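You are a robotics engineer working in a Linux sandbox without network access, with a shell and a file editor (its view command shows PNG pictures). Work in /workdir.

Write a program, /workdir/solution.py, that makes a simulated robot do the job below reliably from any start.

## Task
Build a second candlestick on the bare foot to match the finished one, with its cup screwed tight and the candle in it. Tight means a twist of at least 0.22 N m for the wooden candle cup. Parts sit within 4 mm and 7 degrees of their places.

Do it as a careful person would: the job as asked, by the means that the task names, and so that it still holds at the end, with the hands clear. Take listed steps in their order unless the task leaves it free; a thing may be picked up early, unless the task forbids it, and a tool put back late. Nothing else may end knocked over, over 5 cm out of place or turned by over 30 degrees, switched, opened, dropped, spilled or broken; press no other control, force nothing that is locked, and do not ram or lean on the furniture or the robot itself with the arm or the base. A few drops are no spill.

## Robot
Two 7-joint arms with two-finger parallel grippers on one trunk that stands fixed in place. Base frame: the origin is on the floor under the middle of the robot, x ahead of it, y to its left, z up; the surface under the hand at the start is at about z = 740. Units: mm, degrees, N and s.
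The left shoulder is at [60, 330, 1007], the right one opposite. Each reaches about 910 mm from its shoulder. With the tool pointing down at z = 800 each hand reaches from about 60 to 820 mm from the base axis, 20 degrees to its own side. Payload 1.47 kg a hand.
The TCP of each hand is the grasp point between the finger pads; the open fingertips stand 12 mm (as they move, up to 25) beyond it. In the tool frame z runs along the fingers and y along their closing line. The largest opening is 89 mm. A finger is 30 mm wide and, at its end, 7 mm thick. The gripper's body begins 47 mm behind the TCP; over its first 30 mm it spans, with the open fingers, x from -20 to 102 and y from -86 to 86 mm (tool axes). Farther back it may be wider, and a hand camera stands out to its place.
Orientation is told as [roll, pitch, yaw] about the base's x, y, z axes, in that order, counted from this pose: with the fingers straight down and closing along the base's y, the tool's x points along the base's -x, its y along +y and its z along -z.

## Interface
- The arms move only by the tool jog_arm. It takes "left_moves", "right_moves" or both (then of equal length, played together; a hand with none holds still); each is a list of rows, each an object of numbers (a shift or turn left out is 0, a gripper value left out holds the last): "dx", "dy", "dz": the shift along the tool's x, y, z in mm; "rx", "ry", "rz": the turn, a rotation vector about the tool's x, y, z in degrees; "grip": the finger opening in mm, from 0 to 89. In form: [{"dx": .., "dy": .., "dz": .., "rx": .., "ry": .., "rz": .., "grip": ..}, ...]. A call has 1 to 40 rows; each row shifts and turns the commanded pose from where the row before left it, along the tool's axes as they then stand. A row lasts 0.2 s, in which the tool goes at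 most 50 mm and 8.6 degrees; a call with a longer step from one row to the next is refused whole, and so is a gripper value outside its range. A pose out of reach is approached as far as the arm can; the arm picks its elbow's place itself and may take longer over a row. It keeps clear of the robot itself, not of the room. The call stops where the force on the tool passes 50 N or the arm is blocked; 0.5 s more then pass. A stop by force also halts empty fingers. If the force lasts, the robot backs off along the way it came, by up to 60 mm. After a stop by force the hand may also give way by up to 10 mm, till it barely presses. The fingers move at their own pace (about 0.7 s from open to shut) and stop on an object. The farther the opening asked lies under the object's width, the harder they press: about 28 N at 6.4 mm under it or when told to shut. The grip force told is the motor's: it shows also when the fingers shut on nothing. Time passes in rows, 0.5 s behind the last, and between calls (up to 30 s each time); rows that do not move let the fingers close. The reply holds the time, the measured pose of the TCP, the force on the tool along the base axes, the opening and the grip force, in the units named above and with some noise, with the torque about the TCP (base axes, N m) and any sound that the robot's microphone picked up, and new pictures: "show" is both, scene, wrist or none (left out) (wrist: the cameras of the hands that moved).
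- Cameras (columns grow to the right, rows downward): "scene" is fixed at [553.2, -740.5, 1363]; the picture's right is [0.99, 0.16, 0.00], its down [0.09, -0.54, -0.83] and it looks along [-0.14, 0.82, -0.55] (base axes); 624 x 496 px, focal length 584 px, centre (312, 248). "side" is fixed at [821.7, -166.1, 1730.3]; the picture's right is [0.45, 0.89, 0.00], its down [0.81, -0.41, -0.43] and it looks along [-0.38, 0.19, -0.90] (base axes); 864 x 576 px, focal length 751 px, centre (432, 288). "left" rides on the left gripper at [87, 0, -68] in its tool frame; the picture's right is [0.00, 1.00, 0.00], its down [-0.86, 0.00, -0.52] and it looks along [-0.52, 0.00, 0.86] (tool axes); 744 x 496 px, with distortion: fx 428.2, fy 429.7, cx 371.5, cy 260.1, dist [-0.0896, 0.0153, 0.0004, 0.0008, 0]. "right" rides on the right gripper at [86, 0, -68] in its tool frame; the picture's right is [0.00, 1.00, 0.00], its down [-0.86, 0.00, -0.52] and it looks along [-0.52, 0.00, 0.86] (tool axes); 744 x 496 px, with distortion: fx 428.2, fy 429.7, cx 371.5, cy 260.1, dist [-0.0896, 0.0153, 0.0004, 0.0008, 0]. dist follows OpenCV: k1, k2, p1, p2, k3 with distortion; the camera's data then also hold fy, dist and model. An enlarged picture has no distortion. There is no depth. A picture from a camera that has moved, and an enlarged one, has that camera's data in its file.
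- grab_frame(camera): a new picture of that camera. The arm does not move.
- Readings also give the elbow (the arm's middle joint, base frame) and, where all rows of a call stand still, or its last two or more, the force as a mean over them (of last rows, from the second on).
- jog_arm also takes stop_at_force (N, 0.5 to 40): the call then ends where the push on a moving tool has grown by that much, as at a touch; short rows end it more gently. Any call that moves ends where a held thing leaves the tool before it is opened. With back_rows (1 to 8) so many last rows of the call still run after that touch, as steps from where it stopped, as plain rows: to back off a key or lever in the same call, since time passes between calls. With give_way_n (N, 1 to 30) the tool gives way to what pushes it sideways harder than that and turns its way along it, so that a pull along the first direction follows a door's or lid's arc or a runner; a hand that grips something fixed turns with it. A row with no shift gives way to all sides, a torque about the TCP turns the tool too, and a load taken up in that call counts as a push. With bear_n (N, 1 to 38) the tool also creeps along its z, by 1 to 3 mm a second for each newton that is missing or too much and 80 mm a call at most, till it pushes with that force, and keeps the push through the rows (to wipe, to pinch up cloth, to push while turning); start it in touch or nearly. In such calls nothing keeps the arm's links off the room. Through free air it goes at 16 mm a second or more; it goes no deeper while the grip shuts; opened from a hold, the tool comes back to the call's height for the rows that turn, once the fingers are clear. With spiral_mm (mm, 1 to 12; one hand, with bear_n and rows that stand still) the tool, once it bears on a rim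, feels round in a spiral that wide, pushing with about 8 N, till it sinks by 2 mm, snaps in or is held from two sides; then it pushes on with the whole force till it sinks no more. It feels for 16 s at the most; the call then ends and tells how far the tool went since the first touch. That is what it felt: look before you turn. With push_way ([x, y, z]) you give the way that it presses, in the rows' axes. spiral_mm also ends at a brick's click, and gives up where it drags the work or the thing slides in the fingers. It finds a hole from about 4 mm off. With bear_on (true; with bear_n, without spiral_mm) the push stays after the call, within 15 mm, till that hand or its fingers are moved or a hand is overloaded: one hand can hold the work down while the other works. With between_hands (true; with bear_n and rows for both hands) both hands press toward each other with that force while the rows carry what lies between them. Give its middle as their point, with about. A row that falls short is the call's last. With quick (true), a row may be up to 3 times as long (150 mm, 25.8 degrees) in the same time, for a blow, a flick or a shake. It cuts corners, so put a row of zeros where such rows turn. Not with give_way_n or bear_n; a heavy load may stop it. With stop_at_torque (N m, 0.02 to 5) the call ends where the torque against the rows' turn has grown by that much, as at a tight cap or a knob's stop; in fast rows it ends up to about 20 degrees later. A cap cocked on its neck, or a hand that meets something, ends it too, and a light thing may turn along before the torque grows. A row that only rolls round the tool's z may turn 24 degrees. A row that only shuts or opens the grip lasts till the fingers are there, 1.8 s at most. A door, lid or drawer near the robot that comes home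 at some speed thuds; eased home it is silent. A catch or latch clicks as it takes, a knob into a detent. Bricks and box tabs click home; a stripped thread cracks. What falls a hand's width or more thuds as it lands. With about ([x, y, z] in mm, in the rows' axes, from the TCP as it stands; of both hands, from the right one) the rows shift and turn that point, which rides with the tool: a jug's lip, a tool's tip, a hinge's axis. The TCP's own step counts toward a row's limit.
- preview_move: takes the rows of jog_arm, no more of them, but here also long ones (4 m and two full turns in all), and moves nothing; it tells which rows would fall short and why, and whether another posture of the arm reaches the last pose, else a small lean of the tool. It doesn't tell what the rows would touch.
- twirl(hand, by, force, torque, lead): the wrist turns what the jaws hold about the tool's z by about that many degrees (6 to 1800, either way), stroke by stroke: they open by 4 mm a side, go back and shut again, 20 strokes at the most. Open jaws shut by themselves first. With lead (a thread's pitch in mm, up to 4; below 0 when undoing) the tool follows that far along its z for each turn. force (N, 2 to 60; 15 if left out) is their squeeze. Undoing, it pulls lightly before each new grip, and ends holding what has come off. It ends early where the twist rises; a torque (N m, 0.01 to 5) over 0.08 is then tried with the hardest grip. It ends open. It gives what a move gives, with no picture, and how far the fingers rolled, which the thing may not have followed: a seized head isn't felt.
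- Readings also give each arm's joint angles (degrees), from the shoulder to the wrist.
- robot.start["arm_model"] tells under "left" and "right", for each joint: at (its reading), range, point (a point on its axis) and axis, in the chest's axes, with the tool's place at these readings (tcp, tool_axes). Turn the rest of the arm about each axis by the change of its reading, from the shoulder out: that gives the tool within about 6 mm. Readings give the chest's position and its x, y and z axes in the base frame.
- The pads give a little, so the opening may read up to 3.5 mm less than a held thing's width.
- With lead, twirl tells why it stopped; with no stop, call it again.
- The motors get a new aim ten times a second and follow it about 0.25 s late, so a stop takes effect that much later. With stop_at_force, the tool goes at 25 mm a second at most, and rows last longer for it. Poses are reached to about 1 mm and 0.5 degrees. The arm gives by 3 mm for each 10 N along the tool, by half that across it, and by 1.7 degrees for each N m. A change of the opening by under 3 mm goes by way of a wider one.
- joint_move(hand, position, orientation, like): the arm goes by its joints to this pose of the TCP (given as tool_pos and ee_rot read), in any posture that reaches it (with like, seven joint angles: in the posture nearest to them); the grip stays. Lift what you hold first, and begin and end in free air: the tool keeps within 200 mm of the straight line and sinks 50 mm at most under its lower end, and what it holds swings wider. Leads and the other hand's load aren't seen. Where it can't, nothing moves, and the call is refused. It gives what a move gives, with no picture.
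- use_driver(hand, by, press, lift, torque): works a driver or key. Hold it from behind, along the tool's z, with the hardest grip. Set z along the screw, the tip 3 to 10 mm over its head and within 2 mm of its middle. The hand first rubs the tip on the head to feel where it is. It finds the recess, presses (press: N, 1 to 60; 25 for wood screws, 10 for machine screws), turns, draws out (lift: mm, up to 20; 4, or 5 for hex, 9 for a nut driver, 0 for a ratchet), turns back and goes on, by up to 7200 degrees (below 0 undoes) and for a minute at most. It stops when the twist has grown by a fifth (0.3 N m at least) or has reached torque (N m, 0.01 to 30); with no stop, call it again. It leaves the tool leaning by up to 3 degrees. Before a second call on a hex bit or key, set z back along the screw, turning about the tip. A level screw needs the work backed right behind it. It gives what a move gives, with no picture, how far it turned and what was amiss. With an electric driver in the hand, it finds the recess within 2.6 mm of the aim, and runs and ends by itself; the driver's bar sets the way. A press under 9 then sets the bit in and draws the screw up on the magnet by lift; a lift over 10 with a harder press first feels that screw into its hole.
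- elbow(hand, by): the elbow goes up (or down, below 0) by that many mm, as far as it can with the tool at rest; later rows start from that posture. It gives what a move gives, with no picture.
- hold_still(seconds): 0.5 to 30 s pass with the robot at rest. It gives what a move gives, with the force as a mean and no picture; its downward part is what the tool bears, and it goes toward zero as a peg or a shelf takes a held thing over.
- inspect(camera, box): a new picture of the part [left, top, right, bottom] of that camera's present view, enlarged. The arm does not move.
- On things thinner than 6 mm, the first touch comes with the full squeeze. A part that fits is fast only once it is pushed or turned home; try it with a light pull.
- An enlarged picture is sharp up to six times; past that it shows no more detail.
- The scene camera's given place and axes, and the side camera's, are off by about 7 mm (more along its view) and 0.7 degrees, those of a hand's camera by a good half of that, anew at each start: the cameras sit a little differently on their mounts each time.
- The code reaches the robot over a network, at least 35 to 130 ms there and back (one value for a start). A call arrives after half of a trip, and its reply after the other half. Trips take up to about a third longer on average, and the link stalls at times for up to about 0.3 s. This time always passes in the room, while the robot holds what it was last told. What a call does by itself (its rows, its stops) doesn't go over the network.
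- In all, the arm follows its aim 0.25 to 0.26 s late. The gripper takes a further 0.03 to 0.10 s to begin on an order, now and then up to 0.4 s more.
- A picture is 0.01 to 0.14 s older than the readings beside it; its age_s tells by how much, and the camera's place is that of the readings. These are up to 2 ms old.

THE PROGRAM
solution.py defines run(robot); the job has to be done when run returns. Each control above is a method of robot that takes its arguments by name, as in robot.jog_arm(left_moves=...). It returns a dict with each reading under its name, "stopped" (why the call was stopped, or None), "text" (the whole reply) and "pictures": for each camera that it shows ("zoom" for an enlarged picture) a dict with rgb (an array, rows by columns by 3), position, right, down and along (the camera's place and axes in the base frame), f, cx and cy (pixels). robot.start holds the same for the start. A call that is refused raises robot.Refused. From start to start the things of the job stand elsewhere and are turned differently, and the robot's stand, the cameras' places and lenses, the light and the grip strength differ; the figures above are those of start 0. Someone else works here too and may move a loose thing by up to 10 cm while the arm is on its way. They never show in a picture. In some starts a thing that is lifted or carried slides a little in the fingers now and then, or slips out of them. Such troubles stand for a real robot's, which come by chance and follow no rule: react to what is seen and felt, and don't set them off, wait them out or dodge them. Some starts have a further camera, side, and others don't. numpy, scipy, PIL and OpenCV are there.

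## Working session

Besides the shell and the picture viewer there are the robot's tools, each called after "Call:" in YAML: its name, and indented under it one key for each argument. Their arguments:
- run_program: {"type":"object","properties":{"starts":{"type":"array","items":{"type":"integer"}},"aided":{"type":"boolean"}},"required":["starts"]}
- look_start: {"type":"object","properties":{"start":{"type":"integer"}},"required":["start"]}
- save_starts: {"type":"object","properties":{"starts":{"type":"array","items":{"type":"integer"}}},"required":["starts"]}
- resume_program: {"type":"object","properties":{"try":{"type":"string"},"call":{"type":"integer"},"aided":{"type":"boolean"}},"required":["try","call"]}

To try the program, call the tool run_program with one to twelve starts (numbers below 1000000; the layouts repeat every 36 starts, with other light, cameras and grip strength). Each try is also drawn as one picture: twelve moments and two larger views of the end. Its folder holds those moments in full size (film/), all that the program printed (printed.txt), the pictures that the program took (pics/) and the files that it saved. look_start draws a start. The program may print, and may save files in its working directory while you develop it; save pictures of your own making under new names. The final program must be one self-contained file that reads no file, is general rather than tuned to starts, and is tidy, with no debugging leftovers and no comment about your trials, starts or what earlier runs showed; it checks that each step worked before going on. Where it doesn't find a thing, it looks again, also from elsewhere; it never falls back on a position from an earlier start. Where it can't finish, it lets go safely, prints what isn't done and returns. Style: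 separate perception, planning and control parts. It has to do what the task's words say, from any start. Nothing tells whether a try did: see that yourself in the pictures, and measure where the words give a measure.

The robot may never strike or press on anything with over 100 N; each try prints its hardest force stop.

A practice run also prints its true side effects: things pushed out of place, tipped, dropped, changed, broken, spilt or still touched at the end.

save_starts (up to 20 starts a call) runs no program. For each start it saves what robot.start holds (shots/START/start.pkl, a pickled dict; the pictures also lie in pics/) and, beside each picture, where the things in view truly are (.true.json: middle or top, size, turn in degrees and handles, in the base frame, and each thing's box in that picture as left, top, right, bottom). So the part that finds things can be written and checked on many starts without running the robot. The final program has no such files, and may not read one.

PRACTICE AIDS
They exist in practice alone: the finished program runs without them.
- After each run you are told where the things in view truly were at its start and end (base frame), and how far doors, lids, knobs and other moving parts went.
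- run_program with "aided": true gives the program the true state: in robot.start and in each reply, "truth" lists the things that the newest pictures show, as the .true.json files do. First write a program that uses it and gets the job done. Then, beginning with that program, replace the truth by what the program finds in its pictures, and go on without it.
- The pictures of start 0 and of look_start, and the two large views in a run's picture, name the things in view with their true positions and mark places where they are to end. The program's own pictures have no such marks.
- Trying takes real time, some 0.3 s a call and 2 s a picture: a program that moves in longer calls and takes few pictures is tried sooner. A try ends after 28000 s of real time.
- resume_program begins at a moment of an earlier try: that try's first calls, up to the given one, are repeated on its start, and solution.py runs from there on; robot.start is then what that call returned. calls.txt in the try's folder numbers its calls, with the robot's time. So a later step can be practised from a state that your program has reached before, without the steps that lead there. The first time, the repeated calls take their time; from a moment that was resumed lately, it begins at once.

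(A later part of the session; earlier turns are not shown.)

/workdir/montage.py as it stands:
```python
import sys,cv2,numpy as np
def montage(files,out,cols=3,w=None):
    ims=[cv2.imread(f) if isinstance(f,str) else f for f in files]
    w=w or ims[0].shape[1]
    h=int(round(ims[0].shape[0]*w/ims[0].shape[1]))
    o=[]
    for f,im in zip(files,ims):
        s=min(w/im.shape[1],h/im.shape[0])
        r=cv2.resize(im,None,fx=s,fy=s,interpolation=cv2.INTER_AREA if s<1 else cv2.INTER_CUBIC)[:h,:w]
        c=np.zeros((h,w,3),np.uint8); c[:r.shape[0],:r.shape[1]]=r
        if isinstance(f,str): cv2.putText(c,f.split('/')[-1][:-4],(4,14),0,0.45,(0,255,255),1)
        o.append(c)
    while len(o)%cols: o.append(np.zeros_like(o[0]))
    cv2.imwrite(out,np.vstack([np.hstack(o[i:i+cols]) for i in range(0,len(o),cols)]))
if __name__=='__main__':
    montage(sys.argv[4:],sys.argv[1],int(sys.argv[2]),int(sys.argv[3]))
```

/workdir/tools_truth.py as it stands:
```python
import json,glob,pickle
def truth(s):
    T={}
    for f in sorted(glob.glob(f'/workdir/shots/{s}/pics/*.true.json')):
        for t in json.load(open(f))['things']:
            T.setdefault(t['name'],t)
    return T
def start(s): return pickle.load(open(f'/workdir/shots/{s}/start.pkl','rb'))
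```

```bash
cd /workdir && cat src/e_plan.py
```

```text
# --------------------------------------------------------------------------------------
# Planning
# --------------------------------------------------------------------------------------

HAND_OUTLINE = np.array([(95, 0, -70), (107, 0, -90), (-20, 0, -50), (-55, 0, -87), (-55, 0, -122)], float)
HEADINGS = np.arange(0.0, 360.0, 10.0)
LIFT = 100.0


def fingertip(opening):
    """How far the fingertips stand beyond the TCP; they swing on an arc as they close."""
    sine = 0.645 - (89.0 - opening) / 110.0
    return 12.3 + 55.0 * (math.sqrt(1.0 - sine * sine) - 0.7644)


def gripper_balls(opening):
    """Balls (x, y, z, radius) in the tool frame that cover the hand above its pads' ends."""
    tip, half = fingertip(opening), opening / 2.0
    balls = []
    for side in (-1, 1):
        balls += [(x, side * (half + 3.5), tip - back, 4.5)
                  for x in (-11.5, -4, 4, 11.5) for back in (4.5, 12, 20, 28, 35)]
        balls += [(0, side * (half + 8), tip - back, 9) for back in (16, 28)]
        balls += [(0, side * (half + 14), tip - 46, 15), (0, side * (half + 28), tip - 60, 13),
                  (0, side * (half / 2 + 42), tip - 82, 14), (0, side * 48, -168, 12)]
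        for y in (12, 36):
            balls += [(-8, side * y, -60, 13), (15, side * y, -60, 13), (2, side * y, -84, 26)]
        balls += [(0, side * 22, -112, 34), (0, side * 16, -140, 38)]
        balls += [(x, side * 12, z, 8) for x in (-48, -38) for z in (-94, -105, -116)]
    balls += [(54, 0, -114, 9), (70, 0, -103, 9), (90, 0, -86, 21), (0, 0, -175, 42),
              (0, 0, -215, 48), (0, 0, -260, 52)]
    return np.array(balls, float)


def clearance(centres, radii, posts):
    """Least gap between balls (..., n, 3) and upright posts (x, y, radius, bottom, top)."""
    if not len(posts):
        return np.full(centres.shape[:-2], np.inf)
    centres = centres[..., None, :].astype(np.float32)
    posts = np.asarray(posts, np.float32)
    across = np.hypot(centres[..., 0] - posts[:, 0], centres[..., 1] - posts[:, 1]) - posts[:, 2]
    along = np.maximum(centres[..., 2] - posts[:, 4], posts[:, 3] - centres[..., 2])
    gap = np.hypot(np.maximum(across, 0), np.maximum(along, 0))
    gap += np.minimum(np.maximum(across, along), 0)
    return (gap.min(-1) - radii).min(-1)


class ArmModel:
    """Kinematics of one arm, for many postures at once (joint angles in degrees)."""

    STRETCHED_ELBOW = 23.0

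    def __init__(self, description, chest):
        self.zero = np.array(description["at"], float)
        self.limits = np.array(description["range"], float)
        self.points = np.array(description["point"], float) + chest
        self.axes = unit(np.array(description["axis"], float))
        self.tcp = np.array(description["tcp"], float) + chest
        self.tool_axes = Rotation.from_matrix(np.array(description["tool_axes"]).T).as_matrix()
        self.shoulder = self.points[1]
        self.wrist = self.tool_axes.T @ (self.points[5] - self.tcp)
        self.reach = np.linalg.norm(np.diff(self.points[[1, 3, 5]], axis=0), axis=1).sum()

    def forward(self, postures):
        """TCP, tool axes, and each joint's point and axis."""
        angles = np.radians(np.atleast_2d(postures) - self.zero)
        rotation = np.tile(np.eye(3), (len(angles), 1, 1))
        shift = np.zeros((len(angles), 3))
        points, axes = [], []
        for point, axis, angle in zip(self.points, self.axes, angles.T):
            points.append(rotation @ point + shift)
            axes.append(rotation @ axis)
            cross = np.cross(np.eye(3), axis)
            angle = angle[:, None, None]
            rotation = rotation @ (np.eye(3) + np.sin(angle) * cross
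                                   + (1 - np.cos(angle)) * (cross @ cross))
            shift = points[-1] - rotation @ point
        return (rotation @ self.tcp + shift, rotation @ self.tool_axes,
                np.stack(points, 1), np.stack(axes, 1))

    def solve(self, positions, rotations, seeds, steps=30):
        """Postures for tool poses, keeping each seed's upper-arm roll; and which were found."""
        postures = np.array(np.atleast_2d(seeds), float)
        free = [0, 1, 3, 4, 5, 6]
        for _ in range(steps):
            tcp, axes_now, points, axes = self.forward(postures)
            twist = Rotation.from_matrix(rotations @ axes_now.transpose(0, 2, 1)).as_rotvec()
            error = np.hstack([(positions - tcp) / 300.0, twist])
            miss = np.linalg.norm(error, axis=1)
            if miss.max() < 1e-4:
                break
            jacobian = np.concatenate([np.cross(axes, tcp[:, None] - points) / 300.0, axes], 2)[:, free]
            damping = (1e-5 + 0.02 * miss ** 2)[:, None, None] * np.eye(6)
            step = np.degrees(np.linalg.solve(jacobian @ jacobian.transpose(0, 2, 1) + damping,
                                              jacobian @ error[..., None])[..., 0])
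            postures[:, free] += step / np.maximum(1.0, np.abs(step).max(1, keepdims=True) / 30.0)
            postures[:, 3] = np.maximum(postures[:, 3], self.STRETCHED_ELBOW + 3.0)
        return postures, miss < 2e-3

    def bearing(self, position):
        """Heading from the shoulder to a position."""
        offset = np.asarray(position)[..., :2] - self.shoulder[:2]
        return np.degrees(np.arctan2(offset[..., 1], offset[..., 0]))

    def postures_for(self, positions, rotations, rolls=(0.0, -35.0, 35.0)):
        """All the ways found to reach each pose: the pose's index and the posture."""
        index = np.tile(np.arange(len(positions)), 2 * len(rolls))
        seeds = np.tile([0.0, 25.0, 0.0, 105.0, 0.0, 55.0, 0.0], (len(index), 1))
        seeds[:, 2] = np.repeat(rolls, 2 * len(positions))
        seeds[:, 0] = self.axes[0, 2] * (self.bearing(positions[index]) - self.bearing(
            self.forward(seeds)[2][:, 4]))
        flipped = (np.arange(len(index)) // len(positions)) % 2 == 1
        _, tool, _, axes = self.forward(seeds)
        wanted = rotations[index][:, :, 2]
        hinge = unit(np.cross(axes[:, 4], wanted)) * np.sign(
            np.sum(np.cross(axes[:, 4], tool[:, :, 2]) * axes[:, 5], 1, keepdims=True))
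        hinge[flipped] *= -1
        seeds[:, 4] = self._turn_onto(axes[:, 5], hinge, axes[:, 4])
        _, tool, _, axes = self.forward(seeds)
        seeds[:, 5] += self._turn_onto(tool[:, :, 2], wanted, axes[:, 5])
        _, tool, _, axes = self.forward(seeds)
        seeds[:, 6] += self._turn_onto(tool[:, :, 0], rotations[index][:, :, 0], axes[:, 6])
        postures, found = self.solve(positions[index], rotations[index], seeds)
        postures = (postures + 180.0) % 360.0 - 180.0
        found &= self.slack(postures) > 0
        return index[found], postures[found]

    @staticmethod
    def _turn_onto(start, end, axis):
        return np.degrees(np.arctan2(np.sum(np.cross(start, end) * axis, 1), np.sum(start * end, 1)))

    def slack(self, postures):
        """Degrees left before a joint's limit or a singular posture."""
        to_limits = np.minimum(postures - self.limits[:, 0], self.limits[:, 1] - postures).min(-1)
        return np.minimum.reduce([to_limits - 4.0, postures[..., 3] - self.STRETCHED_ELBOW - 8.0,
                                  np.abs(postures[..., 5]) - 8.0])

    def balls(self, postures, hand_balls):
        """Centres and radii of the balls that cover the hand, then the wrist and forearm."""
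        tcp, tool, points, axes = self.forward(postures)
        hand = tcp[:, None] + hand_balls[:, :3] @ tool.transpose(0, 2, 1)
        elbow, wrist, hinge = points[:, 3], points[:, 4], axes[:, 5]
        arm = [wrist - 35 * hinge, wrist + 35 * hinge]
        arm += [wrist + share * (elbow - wrist) for share in (0.25, 0.5, 0.75, 1.0)]
        radii = np.r_[hand_balls[:, 3], 62, 62, 75, 80, 85, 85]
        return np.concatenate([hand, np.stack(arm, 1)], 1), radii


@dataclass
class Grasp:
    """How a hand holds a part: the tool's axes in the part's frame, and its base in the tool's."""
    shape: Shape
    axes: np.ndarray
    anchor: np.ndarray
    gape: float

    @classmethod
    def standing(cls, shape, lean, side=0.0, spare=24.0):
        """The part's axis runs through the pads' lowest corner, or their middle if upright."""
        axes = tool_rotation(0.0, lean)
        corner = np.array([15.0 * np.sign(lean), side * RING_MIDDLE, fingertip(shape.width)])
        pad_height = max(shape.pad_height, (axes @ corner)[2] - np.min(HAND_OUTLINE @ axes[2]) + 10.0)
        if pad_height > max(shape.pad_height, shape.band[1] - 12.0):
            return None
        anchor = corner + axes.T @ np.array([np.sign(lean), 0.0, -pad_height])
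        return cls(shape, axes, anchor, min(89.0, shape.width + spare))

    @classmethod
    def fallen(cls, shape, lean, roll, along_pad, height):
        """The given point of the pads' ends meets the part's axis at a height."""
        axes = tool_rotation(roll, lean)
        anchor = np.array([along_pad, 0.0, fingertip(shape.width) - 5.0]) - axes[2] * height
        return cls(shape, axes, anchor, min(89.0, shape.width + 24.0))

    def tool_pose(self, pose, heading):
        """Where the tool is for a pose of the part; a tilted part sets the heading itself."""
        if np.hypot(*pose.axis[:2]) > 0.01:
            heading = math.degrees(math.atan2(pose.axis[1], pose.axis[0]))
        tilt = angle_between(pose.axis, UP)
        rotation = Rotation.from_euler("ZY", [heading, tilt], degrees=True).as_matrix() @ self.axes
        return pose.base - rotation @ self.anchor, rotation

    def part_pose(self, position, rotation):
        return Pose(position + rotation @ self.anchor, rotation @ self.axes[2])

    def follow(self, pose, position, rotation):
        """Takes over the pose in which the part was seen, with the tool at the given one."""
        self.anchor = rotation.T @ (pose.base - position)
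        self.axes = self.axes @ turn(np.cross(rotation.T @ pose.axis, self.axes[2]))

    def clears_table(self, tilt):
        position, rotation = self.tool_pose(Pose.resting(self.shape, np.zeros(2), tilt), 0.0)
        tips = np.array([(x, 0.0, fingertip(self.shape.width)) for x in (-15.0, 15.0)])
        return (rotation[2, 2] < -0.4 and position[2] + np.min(tips @ rotation[2]) > TABLE_Z + 1.5
                and position[2] + np.min(HAND_OUTLINE @ rotation[2]) > TABLE_Z + 8.0)

    def load_balls(self):
        """Balls in the tool frame that cover the held part."""
        radius = self.shape.radius
        return np.array([(*(self.anchor + self.axes[2] * z), radius + 2.0)
                         for z in np.linspace(0.5, 1.0, 3) * max(self.shape.height - radius / 2, radius)])


@dataclass
class Stance:
    """A pose of the part, the hand's heading, and the posture at the top of a straight way down."""
    pose: Pose
    heading: float
    top: np.ndarray
    cost: float


class Planner:
    """Chooses postures and routes for one arm among upright posts."""

    TRANSIT_GAP = 22.0

    def __init__(self, model):
        self.model = model
        own_base = (*model.shoulder[:2], 70.0, TABLE_Z, model.shoulder[2] + 70.0)
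        self.fixed_posts = [own_base, (40.0, 0.0, 45.0, TABLE_Z, 2000.0)]
        self.parked = np.array([-25.0, -36.0, 0.0, 128.0, 0.0, 88.0, -120.0])

    def posts_of_arm(self, posture):
        centres, radii = self.model.balls(posture, np.array([(0, 0, -30, 90), (40, 0, -110, 90),
                                                             (0, 0, -220, 70)], float))
        return [(x, y, r, z - r, z + r) for (x, y, z), r in zip(centres[0], radii)]

    def gaps(self, postures, hand_balls, posts):
        """Least gap of the hand, and of the arm, to the posts; the arm's also to the table."""
        centres, radii = self.model.balls(postures, hand_balls)
        count = len(hand_balls)
        hand = clearance(centres[:, :count], radii[:count], list(posts) + self.fixed_posts)
        arm = np.minimum(clearance(centres[:, count:], radii[count:], list(posts) + self.fixed_posts[1:]),
                         clearance(centres[:, count:count + 2], radii[count:count + 2], self.fixed_posts[:1]))
        return hand, np.minimum(arm, (centres[:, count:, 2] - radii[count:]).min(1) - TABLE_Z)

    def stances(self, grasp, ways, rise, opening, posts, least_gap=4.0):
        """Of the ways (pose, heading), those to which the grasp can come straight down; best first."""
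        positions, rotations = map(np.array, zip(*(grasp.tool_pose(*way) for way in ways)))
        hand_balls = gripper_balls(opening)
        centres = positions[:, None] + hand_balls[:, :3] @ rotations.transpose(0, 2, 1)
        hand_gap = clearance(centres, hand_balls[:, 3], list(posts) + self.fixed_posts)
        stretch = np.linalg.norm(positions + rotations @ self.model.wrist - self.model.shoulder, axis=1)
        clear = np.flatnonzero((hand_gap >= least_gap) & (stretch < self.model.reach))
        if not len(clear):
            return []
        index, postures = self.model.postures_for(positions[clear], rotations[clear])
        index = clear[index]
        slack, arm_gap = np.full((2, len(index)), np.inf)
        swing = np.zeros(len(index))
        for height in np.linspace(0.0, rise, 2 + int(rise // 45)) if len(index) else ():
            raised, found = self.model.solve(positions[index] + height * UP, rotations[index], postures, 8)
            swing = np.maximum(swing, np.abs(raised - postures).max(1))
            postures = raised
            slack = np.minimum(slack, np.where(found, self.model.slack(postures), -1.0))
            arm_gap = np.minimum(arm_gap, self.gaps(postures, hand_balls[-1:], posts)[1])
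        good = (slack > 0) & (arm_gap > 8.0) & (swing < 35.0)
        inward = np.sum(rotations[index, :2, 2] * unit(self.model.shoulder[:2] - positions[index, :2]), 1)
        cost = (np.maximum(0.0, 22.0 - hand_gap[index]) * 0.25 + np.maximum(0.0, 22.0 - slack) * 0.2
                + np.maximum(0.0, 45.0 - arm_gap) * 0.05 + np.abs(postures[:, 2]) * 0.02 + swing * 0.04
                + np.maximum(0.0, inward + 0.3) * 2.5 + (postures[:, 5] < 0) * 2.0)
        return sorted((Stance(*ways[index[i]], postures[i], cost[i]) for i in np.flatnonzero(good)),
                      key=lambda stance: stance.cost)

    def route(self, start, goal, hand_balls, posts):
        """Postures that lead from start to goal with room to spare, or None."""
        def gap_along(*postures):
            line = np.vstack([np.linspace(a, b, 2 + int(np.abs(b - a).max() / 3.0))
                              for a, b in zip(postures, postures[1:])])
            centres, radii = self.model.balls(line, hand_balls)
            over_table = (centres[..., 2] - radii).min() - TABLE_Z
            return min(np.minimum(*self.gaps(line, hand_balls, posts)).min(), over_table)

        needed = min(self.TRANSIT_GAP, gap_along(start, start) - 2.0, gap_along(goal, goal) - 2.0)
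        if gap_along(start, goal) >= needed:
            return [goal]
        ends = np.array([start, goal])
        positions, rotations, _, _ = self.model.forward(ends)
        for height, back in ((60, 0), (120, 0), (180, 0), (120, 80), (240, 80), (240, 160), (320, 160)):
            inward = unit((self.model.shoulder - positions) * [1, 1, 0])
            raised, found = self.model.solve(positions + height * UP + back * inward, rotations, ends)
            found &= self.model.slack(raised) > -3.0
            for keep in ([0], [1], [0, 1]):
                if found[keep].all() and gap_along(start, *raised[keep], goal) >= needed:
                    return [*raised[keep], goal]
        folded = ends.copy()
        folded[:, 1:4] = self.parked[1:4]
        if gap_along(start, *folded, goal) >= needed:
            return [*folded, goal]
        return None


@dataclass
class Move:
    """Which hand takes a thing, how, and where it takes it."""
    hand: str
    grasp: Grasp
    source: Stance
    target: Stance

    @property
    def cost(self):
        return self.source.cost + self.target.cost + 0.02 * np.abs(self.source.top - self.target.top).max()


def cheapest(hand, grasp, sources, targets):
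    moves = [Move(hand, grasp, *pair) for pair in itertools.product(sources[:10], targets[:10])]
    return [min(moves, key=lambda move: move.cost)] if moves else []


class Tactics:
    """Chooses the next move from what the scene holds."""

    def __init__(self, scene, planners):
        self.scene, self.planners = scene, planners

    def posts(self, hand, without=()):
        other = next(planner for name, planner in self.planners.items() if name != hand)
        return self.scene.posts(without) + other.posts_of_arm(other.parked)

    def on_table(self, hand, grasp, poses, rise=LIFT):
        """Stances for taking a thing from, or setting it at, any of the poses."""
        ways = [(pose, heading) for pose in poses
                for heading in (HEADINGS if abs(pose.axis[2]) > 0.99 else [0.0])]
        return self.planners[hand].stances(grasp, ways, rise, grasp.gape, self.posts(hand, [grasp.shape.name]))

    def on_stick(self, hand, grasp, shift=0.0):
        """Stances for lowering a part to its seat."""
        part = grasp.shape
        seat = Pose(self.scene.seat(part).base + shift + UP * (BOSS_TOP - DISC_TOP) * (part is RING))
        posts = self.posts(hand, [part.name, FOOT.name])
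        if part not in (CUP, CANDLE):
            posts.append((*seat.base[:2], ROD_RADIUS, TABLE_Z, TABLE_Z + ROD_TOP))
        rise = max(TABLE_Z + ROD_TOP + 35.0 - seat.base[2], 50.0)
        return self.planners[hand].stances(grasp, [(seat, heading) for heading in HEADINGS], rise,
                                           part.width + 10.0, posts)

    @staticmethod
    def grasps(shape, leans, spare=24.0):
        sides = (-1.0, 1.0) if shape is RING else (0.0,)
        return filter(None, (Grasp.standing(shape, lean, side, spare) for lean in leans for side in sides))

    def mounting(self, part, pose):
        """The best move that takes a standing part straight to its seat, or None."""
        for leans, spare in (((0,), 24.0), ((0,), 12.0)) if part is CUP else (((40,), 24.0), ((45, 50), 14.0)):
            moves = []
            for hand, grasp in itertools.product(self.planners, self.grasps(part, leans, spare)):
                sources = self.on_table(hand, grasp, [pose])
                moves += cheapest(hand, grasp, sources, sources and self.on_stick(hand, grasp))
            if moves:
                return min(moves, key=lambda move: move.cost)
        return None

    def free_spots(self, part, hand, near):
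        """Roomy spots on the table that are handy for an arm, the nearer ones first."""
        spots = np.mgrid[300.0:760.0:30.0, -420.0:421.0:30.0].reshape(2, -1).T
        room = self.scene.room_at(spots, [part.name]) - part.radius
        handy = np.linalg.norm(spots - self.planners[hand].model.shoulder[:2], axis=1) - 500.0
        cost = np.abs(handy) + 0.3 * np.linalg.norm(spots - near[:2], axis=1) - 4.0 * np.minimum(room, 70.0)
        chosen = []
        for index in np.argsort(cost):
            if room[index] > 20.0 and all(np.linalg.norm(spots[index] - spot) > 70.0 for spot in chosen):
                chosen.append(spots[index])
        return chosen[:8]

    def setting_down(self, hand, grasp, tilt, near, is_good=lambda pose: True):
        """Stances for setting a held part down at a tilt, in the first free spot that is good."""
        for spot in self.free_spots(grasp.shape, hand, near):
            poses = [Pose.resting(grasp.shape, spot, tilt, heading) for heading in (HEADINGS if tilt else [0.0])]
            for stance in self.on_table(hand, grasp, poses)[:6 if tilt else 1]:
                if is_good(stance.pose):
                    return [stance]
        return []

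    def bringing_near(self, part, pose):
        """A move that takes a standing part to where it can be mounted from, or None."""
        for grasp in self.grasps(part, (40, 50, 20, 0, -30, -45, -55, -65), 14.0):
            for hand in self.planners:
                sources = self.on_table(hand, grasp, [pose], 85.0)
                targets = sources and self.setting_down(hand, grasp, 0.0, pose.base,
                                                        lambda there: self.mounting(part, there))
                if targets:
                    return cheapest(hand, grasp, sources, targets)[0]
        return None

    @staticmethod
    def grasps_of_fallen(part, tilt, end_tilt):
        """For each lean and side, the most central hold that clears the table at both tilts."""
        middle, spread = np.mean(part.band), min(np.ptp(part.band) / 2.0 - 2.0, 14.0)
        holds = sorted(itertools.product((0.0, -6.0, 6.0, -11.0, 11.0), np.linspace(-spread, spread, 5)),
                       key=lambda hold: abs(hold[0]) + 0.5 * abs(hold[1]))
        for lean in (0, -20, 20, -30, 30, -40, 35, -45, 40, -50, 45, -55, 50, -60, -65):
            for roll, sign in ((0.0, 1.0), (180.0, -1.0)):
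                grasps = (Grasp.fallen(part, lean + sign * tilt, roll, along, middle + up) for along, up in holds)
                yield from itertools.islice((grasp for grasp in grasps
                                             if grasp.clears_table(tilt) and grasp.clears_table(end_tilt)), 1)

    def righting(self, part, pose, tilt, may_turn=True):
        """A move that stands a fallen part up, or at least brings it nearer to that, or None."""
        ends = [end for end in (0.0, 51.0, 68.0, 90.0) if end < tilt - 30.0] + [tilt] * may_turn
        for end in ends:
            def is_good(there):
                return end < tilt or self.righting(part, there, tilt, False)

            for grasp, hand in itertools.product(self.grasps_of_fallen(part, tilt, end), self.planners):
                sources = self.on_table(hand, grasp, [pose])
                targets = sources and self.setting_down(hand, grasp, end, pose.base, is_good)
                if targets:
                    return cheapest(hand, grasp, sources, targets)[0]
        return None

    def can_screw(self, shift=0.0):
        grasp = Grasp.standing(CUP, 0)
        return any(self.on_stick(hand, grasp, shift) for hand in self.planners)

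    def pulling_foot(self):
        """The shortest slide of the foot that brings its top within reach from above, or None."""
        pose = self.scene.pose(FOOT.name)
        room_now = self.scene.room_at(pose.base[None, :2], [FOOT.name])[0]
        for length, angle in itertools.product((25.0, 35.0, 45.0, 70.0, 100.0, 140.0), (0, 25, -25, 50, -50)):
            for planner in self.planners.values():
                way = turn(math.radians(angle) * UP) @ unit((planner.model.shoulder - pose.base) * [1, 1, 0])
                path = pose.base[:2] + np.linspace(0.0, length, 8)[:, None] * way[:2]
                roomy = self.scene.room_at(path, [FOOT.name]).min() > min(FOOT.radius + 8.0, room_now - 1.0)
                if roomy and self.can_screw((length - 10.0) * way):
                    moves = self.slides(pose, Pose(pose.base + length * way))
                    if moves:
                        return min(moves, key=lambda move: move.cost)
        return None

    def slides(self, start, end):
        """Moves that take hold of the stick low down and slide it, keeping the hand's heading."""
        grasp, moves = Grasp.standing(self.scene.stick, 40), []
        for hand in self.planners:
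            sources, targets = (self.on_table(hand, grasp, [pose], ROD_TOP) for pose in (start, end))
            moves += [Move(hand, grasp, source, target) for source, target in itertools.product(sources, targets)
                      if source.heading == target.heading and np.abs(source.top - target.top).max() < 35.0]
        return moves
```

```bash
cd /workdir && cat src/f_hand.py dev.py
```

```text
# --------------------------------------------------------------------------------------
# Control
# --------------------------------------------------------------------------------------

class Link:
    """Calls the robot and keeps its newest readings."""

    def __init__(self, robot):
        self.robot = robot
        self.readings = dict(robot.start)

    def call(self, control, **arguments):
        try:
            reply = getattr(self.robot, control)(**arguments)
        except self.robot.Refused as refusal:
            raise Setback(f"{control} was refused: {refusal}") from refusal
        self.readings.update(reply)
        return reply


class Hand:
    """Moves one arm and its gripper."""

    def __init__(self, link, name):
        self.link, self.name = link, name
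        self.model = ArmModel(link.readings["arm_model"][name], np.array(link.readings["chest position"]))
        self.planner = Planner(self.model)
        self.grasp = None

    def reading(self, what):
        return np.array(self.link.readings[f"{self.name}_{what}"], float)

    @property
    def position(self):
        return self.reading("tool_pos")

    @property
    def rotation(self):
        return Rotation.from_euler("xyz", self.reading("ee_rot"), degrees=True).as_matrix() @ TOOL_DOWN

    @property
    def posture(self):
        return self.reading("joint angles")

    @property
    def opening(self):
        return float(self.reading("opening"))

    def balls(self):
        balls = gripper_balls(self.opening)
        return np.vstack([balls, self.grasp.load_balls()]) if self.grasp else balls

    def jog(self, rows, **options):
        """Plays rows and returns why they were stopped, if they were."""
        for first in range(0, len(rows), 40):
            stopped = self.link.call("jog_arm", **{f"{self.name}_moves": rows[first:first + 40]},
                                     **options)["stopped"]
            if stopped:
                return stopped
        return None

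    def glide(self, position, rotation=None, step=25.0, **options):
        """Goes straight to a pose in rows of about the given step."""
        start = self.rotation
        shift = position - self.position
        twist = np.zeros(3) if rotation is None else Rotation.from_matrix(start.T @ rotation).as_rotvec()
        count = max(1, math.ceil(np.linalg.norm(shift) / step), math.ceil(np.linalg.norm(twist) / 0.12))
        rows = []
        for row in range(count):
            values = np.r_[(start @ turn(twist * row / count)).T @ shift, np.degrees(twist)] / count
            rows.append(dict(zip(("dx", "dy", "dz", "rx", "ry", "rz"), values.tolist())))
        return self.jog(rows, **options)

    def settle(self, position, rotation, tolerance=0.5, **options):
        """Corrects the pose until it reads right."""
        for _ in range(6):
            stopped = self.glide(position, rotation, **options)
            miss = (self.position - position) * [1.0, 1.0, 0.7]
            if stopped or np.linalg.norm(miss) < tolerance * 1.3:
                return stopped
        return None

    def press(self, force, rows=4, **options):
        """Creeps straight down until the tool bears with the force."""
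        return self.jog([{"dz": 0.0}] * rows, bear_n=force, push_way=(self.rotation.T @ -UP).tolist(),
                        **options)

    def grip(self, opening):
        self.jog([{"grip": float(np.clip(opening, 0.0, 89.0))}])

    def travel(self, goal, posts):
        """Goes to a posture by a route that clears the posts."""
        route = self.planner.route(self.posture, goal, self.balls(), posts)
        if route is None:
            raise Setback(f"no free route for the {self.name} arm")
        for leg_end in route:
            start = self.posture
            count = max(1, math.ceil(np.abs(leg_end - start)[:4].max() / 30.0),
                        math.ceil(np.abs(leg_end - start)[4:].max() / 70.0))
            for posture in np.linspace(start, leg_end, count + 1)[1:]:
                position, rotation, _, _ = self.model.forward(posture)
                angles = Rotation.from_matrix(rotation[0] @ TOOL_DOWN).as_euler("xyz", degrees=True)
                stopped = self.link.call("joint_move", hand=self.name, position=position[0].tolist(),
                                         orientation=angles.tolist(), like=posture.tolist())["stopped"]
                if stopped:
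                    raise Setback(f"the {self.name} arm was stopped on its way: {stopped}")


"""offline helpers: from dev import *"""
import pickle,json,glob,time,os,sys
def _src(*names): return ''.join(open(f'/workdir/src/{f}.py').read() for f in names if os.path.exists(f'/workdir/src/{f}.py'))
open('/workdir/my/_all.py','w').write(_src('a_head','b_parts','c_vision','d_scene','e_plan','f_hand','g_job'))
sys.path.insert(0,'/workdir/my')
from _all import *
from montage import montage
from tools_truth import truth,start
np.set_printoptions(precision=2,suppress=True,linewidth=170)
NM={'candlestick foot':FOOT,'boxwood ring':RING,'turned bell':BELL,'long twist':LONG_TWIST,'wooden bead':BEAD,'short twist':SHORT_TWIST,'wooden collar':COLLAR,'small pillar candle':CANDLE,'wooden candle cup':CUP,'wood stain tin':TIN}
def loadpic(f):
    d=json.load(open(f[:-4]+'.json')); d['rgb']=cv2.imread(f)[...,::-1].copy(); return d
def draw(pic,items,box=None,k=3):
    """items: (shape,pose,colour)"""
    P=[(pic.edges(s,p,(),110)[1],c) for s,p,c in items]
    if box is None:
        A=np.vstack([p for p,c in P]+[pic.project(items[0][1].base[None])]); m=(A.min(0)+A.max(0))/2; h=max((A.max(0)-A.min(0)).max()*0.65,20); k=200/h; box=(m[0]-h,m[1]-h,m[0]+h,m[1]+h)
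    M=np.array([[k,0,-box[0]*k],[0,k,-box[1]*k]],float)
    im=cv2.warpAffine((255*(pic.colours[...,::-1]/255)**0.75*(0.6+0.4*pic.usable[...,None])).astype('u1'),M,(int((box[2]-box[0])*k),int((box[3]-box[1])*k)),flags=cv2.INTER_CUBIC)
    for p,c in P:
        for q in p@M[:,:2].T+M[:,2]: cv2.circle(im,(int(q[0]*16),int(q[1]*16)),14,c,-1,cv2.LINE_AA,4)
    return im
def label(im,t):
    cv2.putText(im,t,(3,14),0,0.5,(0,0,0),3); cv2.putText(im,t,(3,14),0,0.5,(0,255,255),1); return im
def hand_pose(r,h): return np.array(r[h+'_tool_pos']),Rotation.from_euler('xyz',r[h+'_ee_rot'],degrees=True).as_matrix()@TOOL_DOWN,r[h+'_opening']
def survey_data(run):
    """list of (camera,data,hand pose) and truth dict"""
    s=int(run.split('start')[1]); T=truth(s%36); out=[]
    if os.path.exists(f'runs/{run}/log.pkl'):
        for tag,r in pickle.load(open(f'runs/{run}/log.pkl','rb')):
            if tag.startswith(('survey','parked')):
                cam,d=list(r['pictures'].items())[0]; out.append((cam,d,hand_pose(r,cam) if cam in HANDS else None))
                for t in r['truth']: T[t['name']]=t
    else:
        for f in sorted(glob.glob(f'runs/{run}/pics/*.png')):
            if '/000_' in f: continue
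            cam=f[:-4].split('_')[-1]; d=loadpic(f); hp=None
            if cam in HANDS:
                R=np.column_stack([d['right'],d['down'],d['along']])@np.array([[0,1,0],[-.857,0,-.515],[-.515,0,.857]]); hp=(np.array(d['position'])-R@CAMERA_ON_HAND,R,88.6)
            out.append((cam,d,hp))
    return out,T
def pictures(data,mounts):
    P=[]
    for cam,d,hp in data:
        p=Picture(cam,d,mounts); P.append(p)
        if hp: p.ride_on(*hp)
    return P
RUNS=[f'017_start{s}' for s in (2,9,15,17,20,22,31,34)]+[f'018_start{s}' for s in (1,12,19,32)]
```

```bash
cd /workdir && ls && cat exp2.py && echo ------------- && cat exp3.py && echo ------------ && cat exp4.py
```

```text
dev.py
devlib.py
exp.py
exp2.py
exp3.py
exp4.py
montage.py
my
pics
runs
shots
solution.py
src
start0
t_ba.py
t_fit.py
t_off.py
t_plan.py
t_prof.py
t_rect.py
t_res.py
t_res2.py
t_res3.py
t_res4.py
t_search.py
t_view.py
tools_truth.py
def run(robot):
    A=Aided(robot); H=A.H['left']; np.set_printoptions(precision=2,suppress=True)
    def tq(n=4): return np.mean([(A.link.call('hold_still',seconds=0.5),H.reading('ft_torque')[2])[1] for i in range(n)])
    def rep(tag):
        A.look('scene'); print(tag,round(A.link.readings['t'],1),H.position,'J7',H.posture[6],'F',H.reading('contact_force'),'T',H.reading('ft_torque')[2],'cup',A.t(CUP)['centre'],A.t(CUP)['yaw'],'foot',A.t(FOOT)['centre'],A.t(FOOT)['yaw'],'rel',(A.t(FOOT)['yaw']-A.t(CUP)['yaw'])%360)
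    axis=A.base(FOOT)
    def regrip(z,j7=160):
        H.grip(66); d=j7-H.posture[6]; n=max(1,int(abs(d)/22)+1)
        H.jog([{'rz':-d/n}]*n)
        R=H.rotation; R=tool_rotation(np.degrees(np.arctan2(-R[1,0],-R[0,0])),0)
        H.settle(np.r_[A.base(FOOT)[:2],z],R,0.4); H.grip(0)
    rep('start')
    for i in range(7):
        n=int((H.posture[6]+162)/20)
        st=H.jog([{'rz':20.}]*n,bear_n=4,stop_at_torque=0.1); rep('stroke')
        regrip(A.t(CUP)['centre'][2]+22)
        if st: break
    def null(f):
        for k in range(3):
            H.jog([{'dz':0.}]*3,bear_n=f,bear_on=True)
            F=H.reading('contact_force'); print('   side',F,H.position)
            if np.hypot(*F[:2])<2.5: break
            d=H.rotation.T@np.array([F[0],F[1],0])*0.13
            H.jog([{'dx':d[0],'dy':d[1]}],bear_n=f)
    for f,give in ((20,None),(30,None),(30,3),(30,6)):
        o={'give_way_n':give} if give else {}
        H.jog([{'dz':0.}]*4,bear_n=f,**o); rep(f'pressed {f} {give}')
        for k in range(3):
            H.jog([{'rz':2.5}]*4,bear_n=f,**o); rep(f'   turn10')
        regrip(966,100); rep('regrip')
-------------
def run(robot):
    A=Aided(robot)
    unknown=[(650,0,520,740,1030)]
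    for h in HANDS:
        H=A.H[h]
        if H.position[2]<1130: H.glide(np.r_[H.position[:2],1130],step=40)
    def others(h): o=A.H['left' if h=='right' else 'right']; return o.planner.posts_of_arm(o.posture)
    for h in HANDS:
        try: A.H[h].travel(A.H[h].planner.parked,unknown+others(h))
        except Setback as e: print(h,e)
    A.look('side','parked'); A.look('scene','parked')
    for h in HANDS:
        H=A.H[h]
        for i,q in enumerate(([12,-32,0,108,0,100,-165],[2,1,0,90,31,88,-89],[28,-21,0,118,-17,56,34],[36,10,0,80,-29,100,115],[22,12,0,72,0,92,22])):
            t=A.link.readings['t']
            H.travel(np.array(q,float),unknown+others(h)); A.look(h,f'survey {i}')
            if i==0: print(h,i,H.position,round(A.link.readings['t']-t,1))
        H.travel(H.planner.parked,unknown+others(h))
    last=None
    for sh in (FOOT,RING,BELL,LONG_TWIST,BEAD,SHORT_TWIST,COLLAR,CUP,CANDLE):
        best=None
        for h in HANDS:
            if sh is FOOT: g=Grasp.on(CANDLE,50); g.anchor=Grasp.on(BELL,40).anchor; g.anchor=g.anchor+tool_rotation(0,50).T@[70,0,0]
            elif sh in (CUP,): g=Grasp.on(CANDLE,50); g.anchor=Grasp.on(BELL,40).anchor; g.anchor=g.anchor+tool_rotation(0,50).T@[25,0,0]
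            else: g=Grasp.on(sh,40,1 if sh is RING else 0)
            S=A.H[h].planner.stances(g,A.base(sh)+UP*(30 if sh in (FOOT,CUP) else 0),100,g.gape,A.posts(h,[sh]))
            if S and (best is None or S[0].cost<best[0]): best=(S[0].cost,h,g,S[0])
        if best is None: print('no',sh.name); continue
        _,h,g,a=best; H=A.H[h]
        try:
            A.park('left' if h=='right' else 'right'); H.grip(g.gape); H.travel(a.top,A.posts(h))
        except Setback as e: print(sh.name,e); continue
        A.look(h,'top '+sh.name); p0=H.position
        p,R=g.tool_pose(A.base(sh),a.heading)
        H.glide(p+UP*(60 if sh is CANDLE else 40),R,stop_at_force=10); A.look(h,'hover '+sh.name)
        H.glide(p0,R)
    pickle.dump(A.link.log,open('log.pkl','wb'))
    print('t',A.link.readings['t'])
------------
def run(robot):
    A=Aided(robot); np.set_printoptions(precision=2)
    unknown=[(650,0,520,740,1030)]
    for h in HANDS:
        H=A.H[h]
        if H.position[2]<1130: H.glide(np.r_[H.position[:2],1130],step=40)
    def others(h): o=A.H['left' if h=='right' else 'right']; return o.planner.posts_of_arm(o.posture)
    for h in HANDS: A.H[h].travel(A.H[h].planner.parked,unknown+others(h))
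    def series(h,tag):
        P=[]
        for w in (0,0.5,1.5):
            if w: A.link.call('hold_still',seconds=w)
            A.look(h,tag+f' {w}'); P.append(A.link.readings['pictures'][h])
        g=[cv2.cvtColor(p['rgb'],cv2.COLOR_RGB2GRAY).astype('f4')[:330] for p in P]
        print(tag,[(round(p['age_s'],2),np.round(cv2.phaseCorrelate(cv2.GaussianBlur(a,(0,0),1),cv2.GaussianBlur(g[-1],(0,0),1),cv2.createHanningWindow((744,330),cv2.CV_32F))[0],2).tolist(),np.round(np.array(p['position'])-P[-1]['position'],1).tolist(),np.round(428*np.linalg.norm(np.array(p['along'])-P[-1]['along']),2).item()) for a,p in zip(g[:2],P)])
    for h in HANDS:
        H=A.H[h]
        for i,q in enumerate(([12,-32,0,108,0,100,-165],[2,1,0,90,31,88,-89],[28,-21,0,118,-17,56,34],[36,10,0,80,-29,100,115],[22,12,0,72,0,92,22])):
            H.travel(np.array(q,float),unknown+others(h)); series(h,f'survey {i}')
        H.glide(H.position-UP*50); series(h,'glide')
        H.travel(H.planner.parked,unknown+others(h))
    pickle.dump(A.link.log,open('log.pkl','wb'))
```

```bash
cd /workdir && cat t_plan.py t_search.py tools_truth.py; ls runs; cat exp.py | head -120
```

```text
from dev import *
from multiprocessing import Pool
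def true_scene(s):
    st=start(s); T=truth(s); S=Scene(('left','right'))
    for f in glob.glob(f'runs/*_start{s}/printed.txt'): pass
    for n,t in T.items():
        sh=NM.get(n,FINISHED); S.put(sh,Pose.resting(sh,np.array(t['centre'][:2])))
    if FINISHED.name in S.things:
        c=S.pose(FINISHED.name).base[:2]; R=turn(UP*math.radians(T['finished candlestick']['yaw']+90))[:2,:2]
        S.table=(c+np.array([[125,-330],[125,510],[-505,510],[-505,-330]])@R.T).astype('f4')
    else: S.table=np.array([[330,-450],[1000,-450],[1000,470],[330,470]],'f4')
    return S,Tactics(S,{h:Planner(ArmModel(st['arm_model'][h],np.array(st['chest position']))) for h in HANDS})
def work(s):
    S,K=true_scene(s); t0=time.time(); out=[]
    if not K.can_screw():
        m=K.pulling_foot()
        if m is None: return f'{s} NO PULL'
        out.append(f'pull{(m.target.pose.base-m.source.pose.base)[:2].round()}'); S.put(FOOT,m.target.pose)
    for p in PARTS:
        m=K.mounting(p,S.pose(p.name))
        if m is None:
            b=K.bringing_near(p,S.pose(p.name))
            if b is None: out.append('**'+p.name); S.add_to_stick(p); continue
            out.append(f'near:{b.hand[0]}{b.target.pose.base[:2].round()}'); m=K.mounting(p,b.target.pose)
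        out.append(f'{p.name[:4]}:{m.hand[0]}{angle_between(m.grasp.axes[:,2],-UP):.0f}/{m.cost:.0f}'); S.add_to_stick(p)
    return f'{s} '+' '.join(out)+f' {time.time()-t0:.0f}s'
if __name__=='__main__':
    for r in Pool(2).map(work,[int(a) for a in sys.argv[1:]] or range(36)): print(r)
from dev import *
from multiprocessing import Pool
def work(run):
    data,T=survey_data(run); S=Scene(('left','right','scene','side')); P=pictures(data,S.adjustment.mounts); t0=time.time(); F=S.survey(P); t1=time.time()
    rows=[]; E=[]
    for n in [*NM,'finished candlestick']:
        sh=NM.get(n,FINISHED); t=T.get(n)
        if sh not in F: print(run,'MISSING',n); continue
        p=S.pose(sh.name); e=p.base[:2]-t['centre'][:2] if t else np.zeros(2)
        if sh not in (TIN,FINISHED): E.append(e)
        wrong=max([S.search.match(sh,Pose.resting(sh,q.base),2.5)[1] for o,q in F.items() if o is not sh and (o.tint==sh.tint or o.radius>50<sh.radius)]+[0])
        rows.append((sh.name,np.linalg.norm(e),S.search.merits[sh],wrong,*S.search.tone(sh,p)))
    print(run,round(t1-t0,1),np.mean(E,0),np.std(E,0))
    return rows
if __name__=='__main__':
    R=Pool(2).map(work,sys.argv[1:] or RUNS)
    for n in sorted({x[0] for r in R for x in r}):
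        X=np.array([x[1:] for r in R for x in r if x[0]==n]); print(n.ljust(12)[:12],'dmax %.1f'%X[:,0].max(),'merit',X[:,1].min().round(2),X[:,1].max().round(2),'wrong',X[:,2].max().round(2),'margin',(X[:,1]-X[:,2]).min().round(2),'tone',X[:,3:].min(0),X[:,3:].max(0))
import json,glob,pickle
def truth(s):
    T={}
    for f in sorted(glob.glob(f'/workdir/shots/{s}/pics/*.true.json')):
        for t in json.load(open(f))['things']:
            T.setdefault(t['name'],t)
    return T
def start(s): return pickle.load(open(f'/workdir/shots/{s}/start.pkl','rb'))
002_start1
004_start16
005_start16
006_start0
007_start0
008_start0
009_start0
010_start1
011_start1
012_start1
013_start1
014_start0
014_start3
014_start5
014_start6
015_start6
016_start6
017_start15
017_start17
017_start2
017_start20
017_start22
017_start31
017_start34
017_start9
018_start1
018_start12
018_start19
018_start32
019_start12
import pickle
NM={'candlestick foot':FOOT,'boxwood ring':RING,'turned bell':BELL,'long twist':LONG_TWIST,'wooden bead':BEAD,'short twist':SHORT_TWIST,'wooden collar':COLLAR,'small pillar candle':CANDLE,'wooden candle cup':CUP}
class LogLink(Link):
    log=[]
    def call(s,control,**a):
        r=super().call(control,**a)
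        if r.get('stopped'): print('     [',control,round(r.get('t',0),1),r['stopped'][:110],']')
        if r.get('pictures'): s.log.append((s.tag,{k:v for k,v in s.readings.items() if k!='arm_model'}))
        return r
class Aided:
    def __init__(s,robot):
        np.set_printoptions(precision=1,suppress=True,linewidth=150)
        s.link=LogLink(robot); s.link.tag='start'; s.H={h:Hand(s.link,h) for h in HANDS}; s.T={}; s.take(robot.start); s.done=[]; s.z=30
    def take(s,r):
        for t in r.get('truth',[]): s.T[t['name']]=t
    def look(s,cam,tag=''):
        s.link.tag=tag; s.take(s.link.call('grab_frame',camera=cam))
    def t(s,sh): return [s.T[n] for n in NM if NM[n] is sh][0]
    def base(s,sh):
        t=s.t(sh); return np.array([*t['centre'][:2],t['foot_top_z'][0]],float)
    def say(s,sh,tag): t=s.t(sh); print('   ',tag,sh.name,t['centre'],'tilt',t['tilt'],'yaw',t['yaw'],t['foot_top_z'])
    def posts(s,h,skip=(),foot=True):
        P=[]
        for n,t in s.T.items():
            c=t['centre']
            if n=='finished candlestick': P+=[(c[0],c[1],60,740,775),(c[0],c[1],30,740,1025)]
            elif NM.get(n) is FOOT:
                P+=[(c[0],c[1],4,740,939.5)]
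                if foot: P+=[(c[0],c[1],60,740,754),(c[0],c[1],27,740,768)]
            elif NM.get(n) not in skip and (foot or NM.get(n) not in s.done): P.append((c[0],c[1],t['size'][0]/2,*t['foot_top_z']))
        o=s.H['left' if h=='right' else 'right']
        return P+o.planner.posts_of_arm(o.planner.parked)
    def park(s,h):
        o=s.H['left' if h=='right' else 'right']
        P=s.posts(h)[:-9]+o.planner.posts_of_arm(o.posture)
        if np.abs(s.H[h].posture-s.H[h].planner.parked).max()>8: s.H[h].travel(s.H[h].planner.parked,P)
    def plan(s,sh,seat):
        best=None; f=s.base(FOOT)
        for h in HANDS:
            for lean in ((40,50) if sh is not CUP else (0,)):
                for side in ((-1,1) if sh is RING else (0,)):
                    g=Grasp.on(sh,lean,side)
                    if g is None: continue
                    A=s.H[h].planner.stances(g,s.base(sh),100,g.gape,s.posts(h,[sh]))
                    if not A: continue
                    P=s.posts(h,[sh],False)
                    if sh in (CUP,CANDLE): P=[p for p in P if p[2]!=4]
                    B=s.H[h].planner.stances(g,f+UP*seat,max(235-seat,45),sh.width+8,P)
                    for a in A[:8]:
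                        for b in B[:8]:
                            c=a.cost+b.cost+np.abs(a.top-b.top).max()*0.02+(lean==50)*2
                            if best is None or c<best[0]: best=(c,h,g,a,b)
        return best
    def pick(s,sh,h,g,a):
        H=s.H[h]; s.park('left' if h=='right' else 'right'); H.grip(g.gape)
        b0=s.base(sh)
        H.travel(a.top,s.posts(h))
        s.look('side'); 
        if np.linalg.norm(s.base(sh)-b0)>5: print('   MOVED',b0,s.base(sh)); return False
        p,R=g.tool_pose(s.base(sh),a.heading)
        H.glide(p+UP*55,R); s.look(h,'hover '+sh.name)
        if np.linalg.norm(s.base(sh)-b0)>5: print('   MOVED low',b0,s.base(sh)); H.glide(p+UP*100,R); return False
        H.glide(p+UP*8,R,stop_at_force=8); H.settle(p,R,0.6,stop_at_force=6)
        s.look(h,'low '+sh.name)
        if np.linalg.norm(s.base(sh)-b0)>5: print('   MOVED lowest',b0,s.base(sh)); H.glide(p+UP*100,R); return False
        H.grip(0)
        if H.opening<sh.width-6:
            s.look(h,'missed'); print('   MISSED',b0,s.base(sh),a.heading); H.grip(g.gape); H.glide(p+UP*100,R); s.look('side'); return False
        H.grasp=g
        g.anchor=H.rotation.T@(s.base(sh)-H.position); 
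        if sh is not RING: g.anchor[1]=0
        print('   held',H.opening,H.reading('grip_force'),g.anchor)
        H.glide(p+UP*100,R)
        return True
    def stack(s,sh):
        seat={RING:27,CANDLE:209}.get(sh,s.z)
        for i in range(3):
            c,h,g,a,b=s.plan(sh,seat); print(sh.name,h,g.lean,round(a.heading),round(b.heading),a.top,b.top,'t',s.link.readings['t'])
            if s.pick(sh,h,g,a): break
        H=s.H[h]
        try: H.travel(b.top,s.posts(h,[sh]))
        except Setback as e: print(e,s.link.readings['text'][-400:],H.position); s.look('scene'); s.look('side'); s.say(sh,'dropped'); return False
        pass; 
        f=s.base(FOOT)
        entry=199.5 if sh is not CANDLE else 219
        p,R=g.tool_pose(f+UP*(entry+12),b.heading)
        H.settle(p,R); s.look(h,'over '+sh.name); s.say(sh,'aligned')
        if H.opening<sh.width-6: print('LOST'); s.look('scene'); s.say(sh,'lost'); return False
        H.settle(p-UP*9,R)
        level=lambda:(H.position+H.rotation@g.anchor)[2]-740
        if sh is CUP: return H,g
        H.glide(p-UP*24,R,step=2,stop_at_force=3)
        if level()>entry-7:
            H.press(4,3,spiral_mm=4); print('   spiral',level())
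        if level()>seat+8:
            q=H.position; q[2]=g.tool_pose(f+UP*(seat+6),b.heading)[0][2]
            H.glide(q,R,step=10,stop_at_force=8)
        H.glide(H.position-UP*(level()-seat+4),R,step=1.5,stop_at_force=3); print('   seat level',level())
        
        H.grip(H.opening+9); H.grasp=None
        H.glide(H.position+UP*(entry+40-level()),R); s.look('scene'); s.say(sh,'released')
        s.done.append(sh)
        if sh is not RING: s.z+=sh.height
        return True
```

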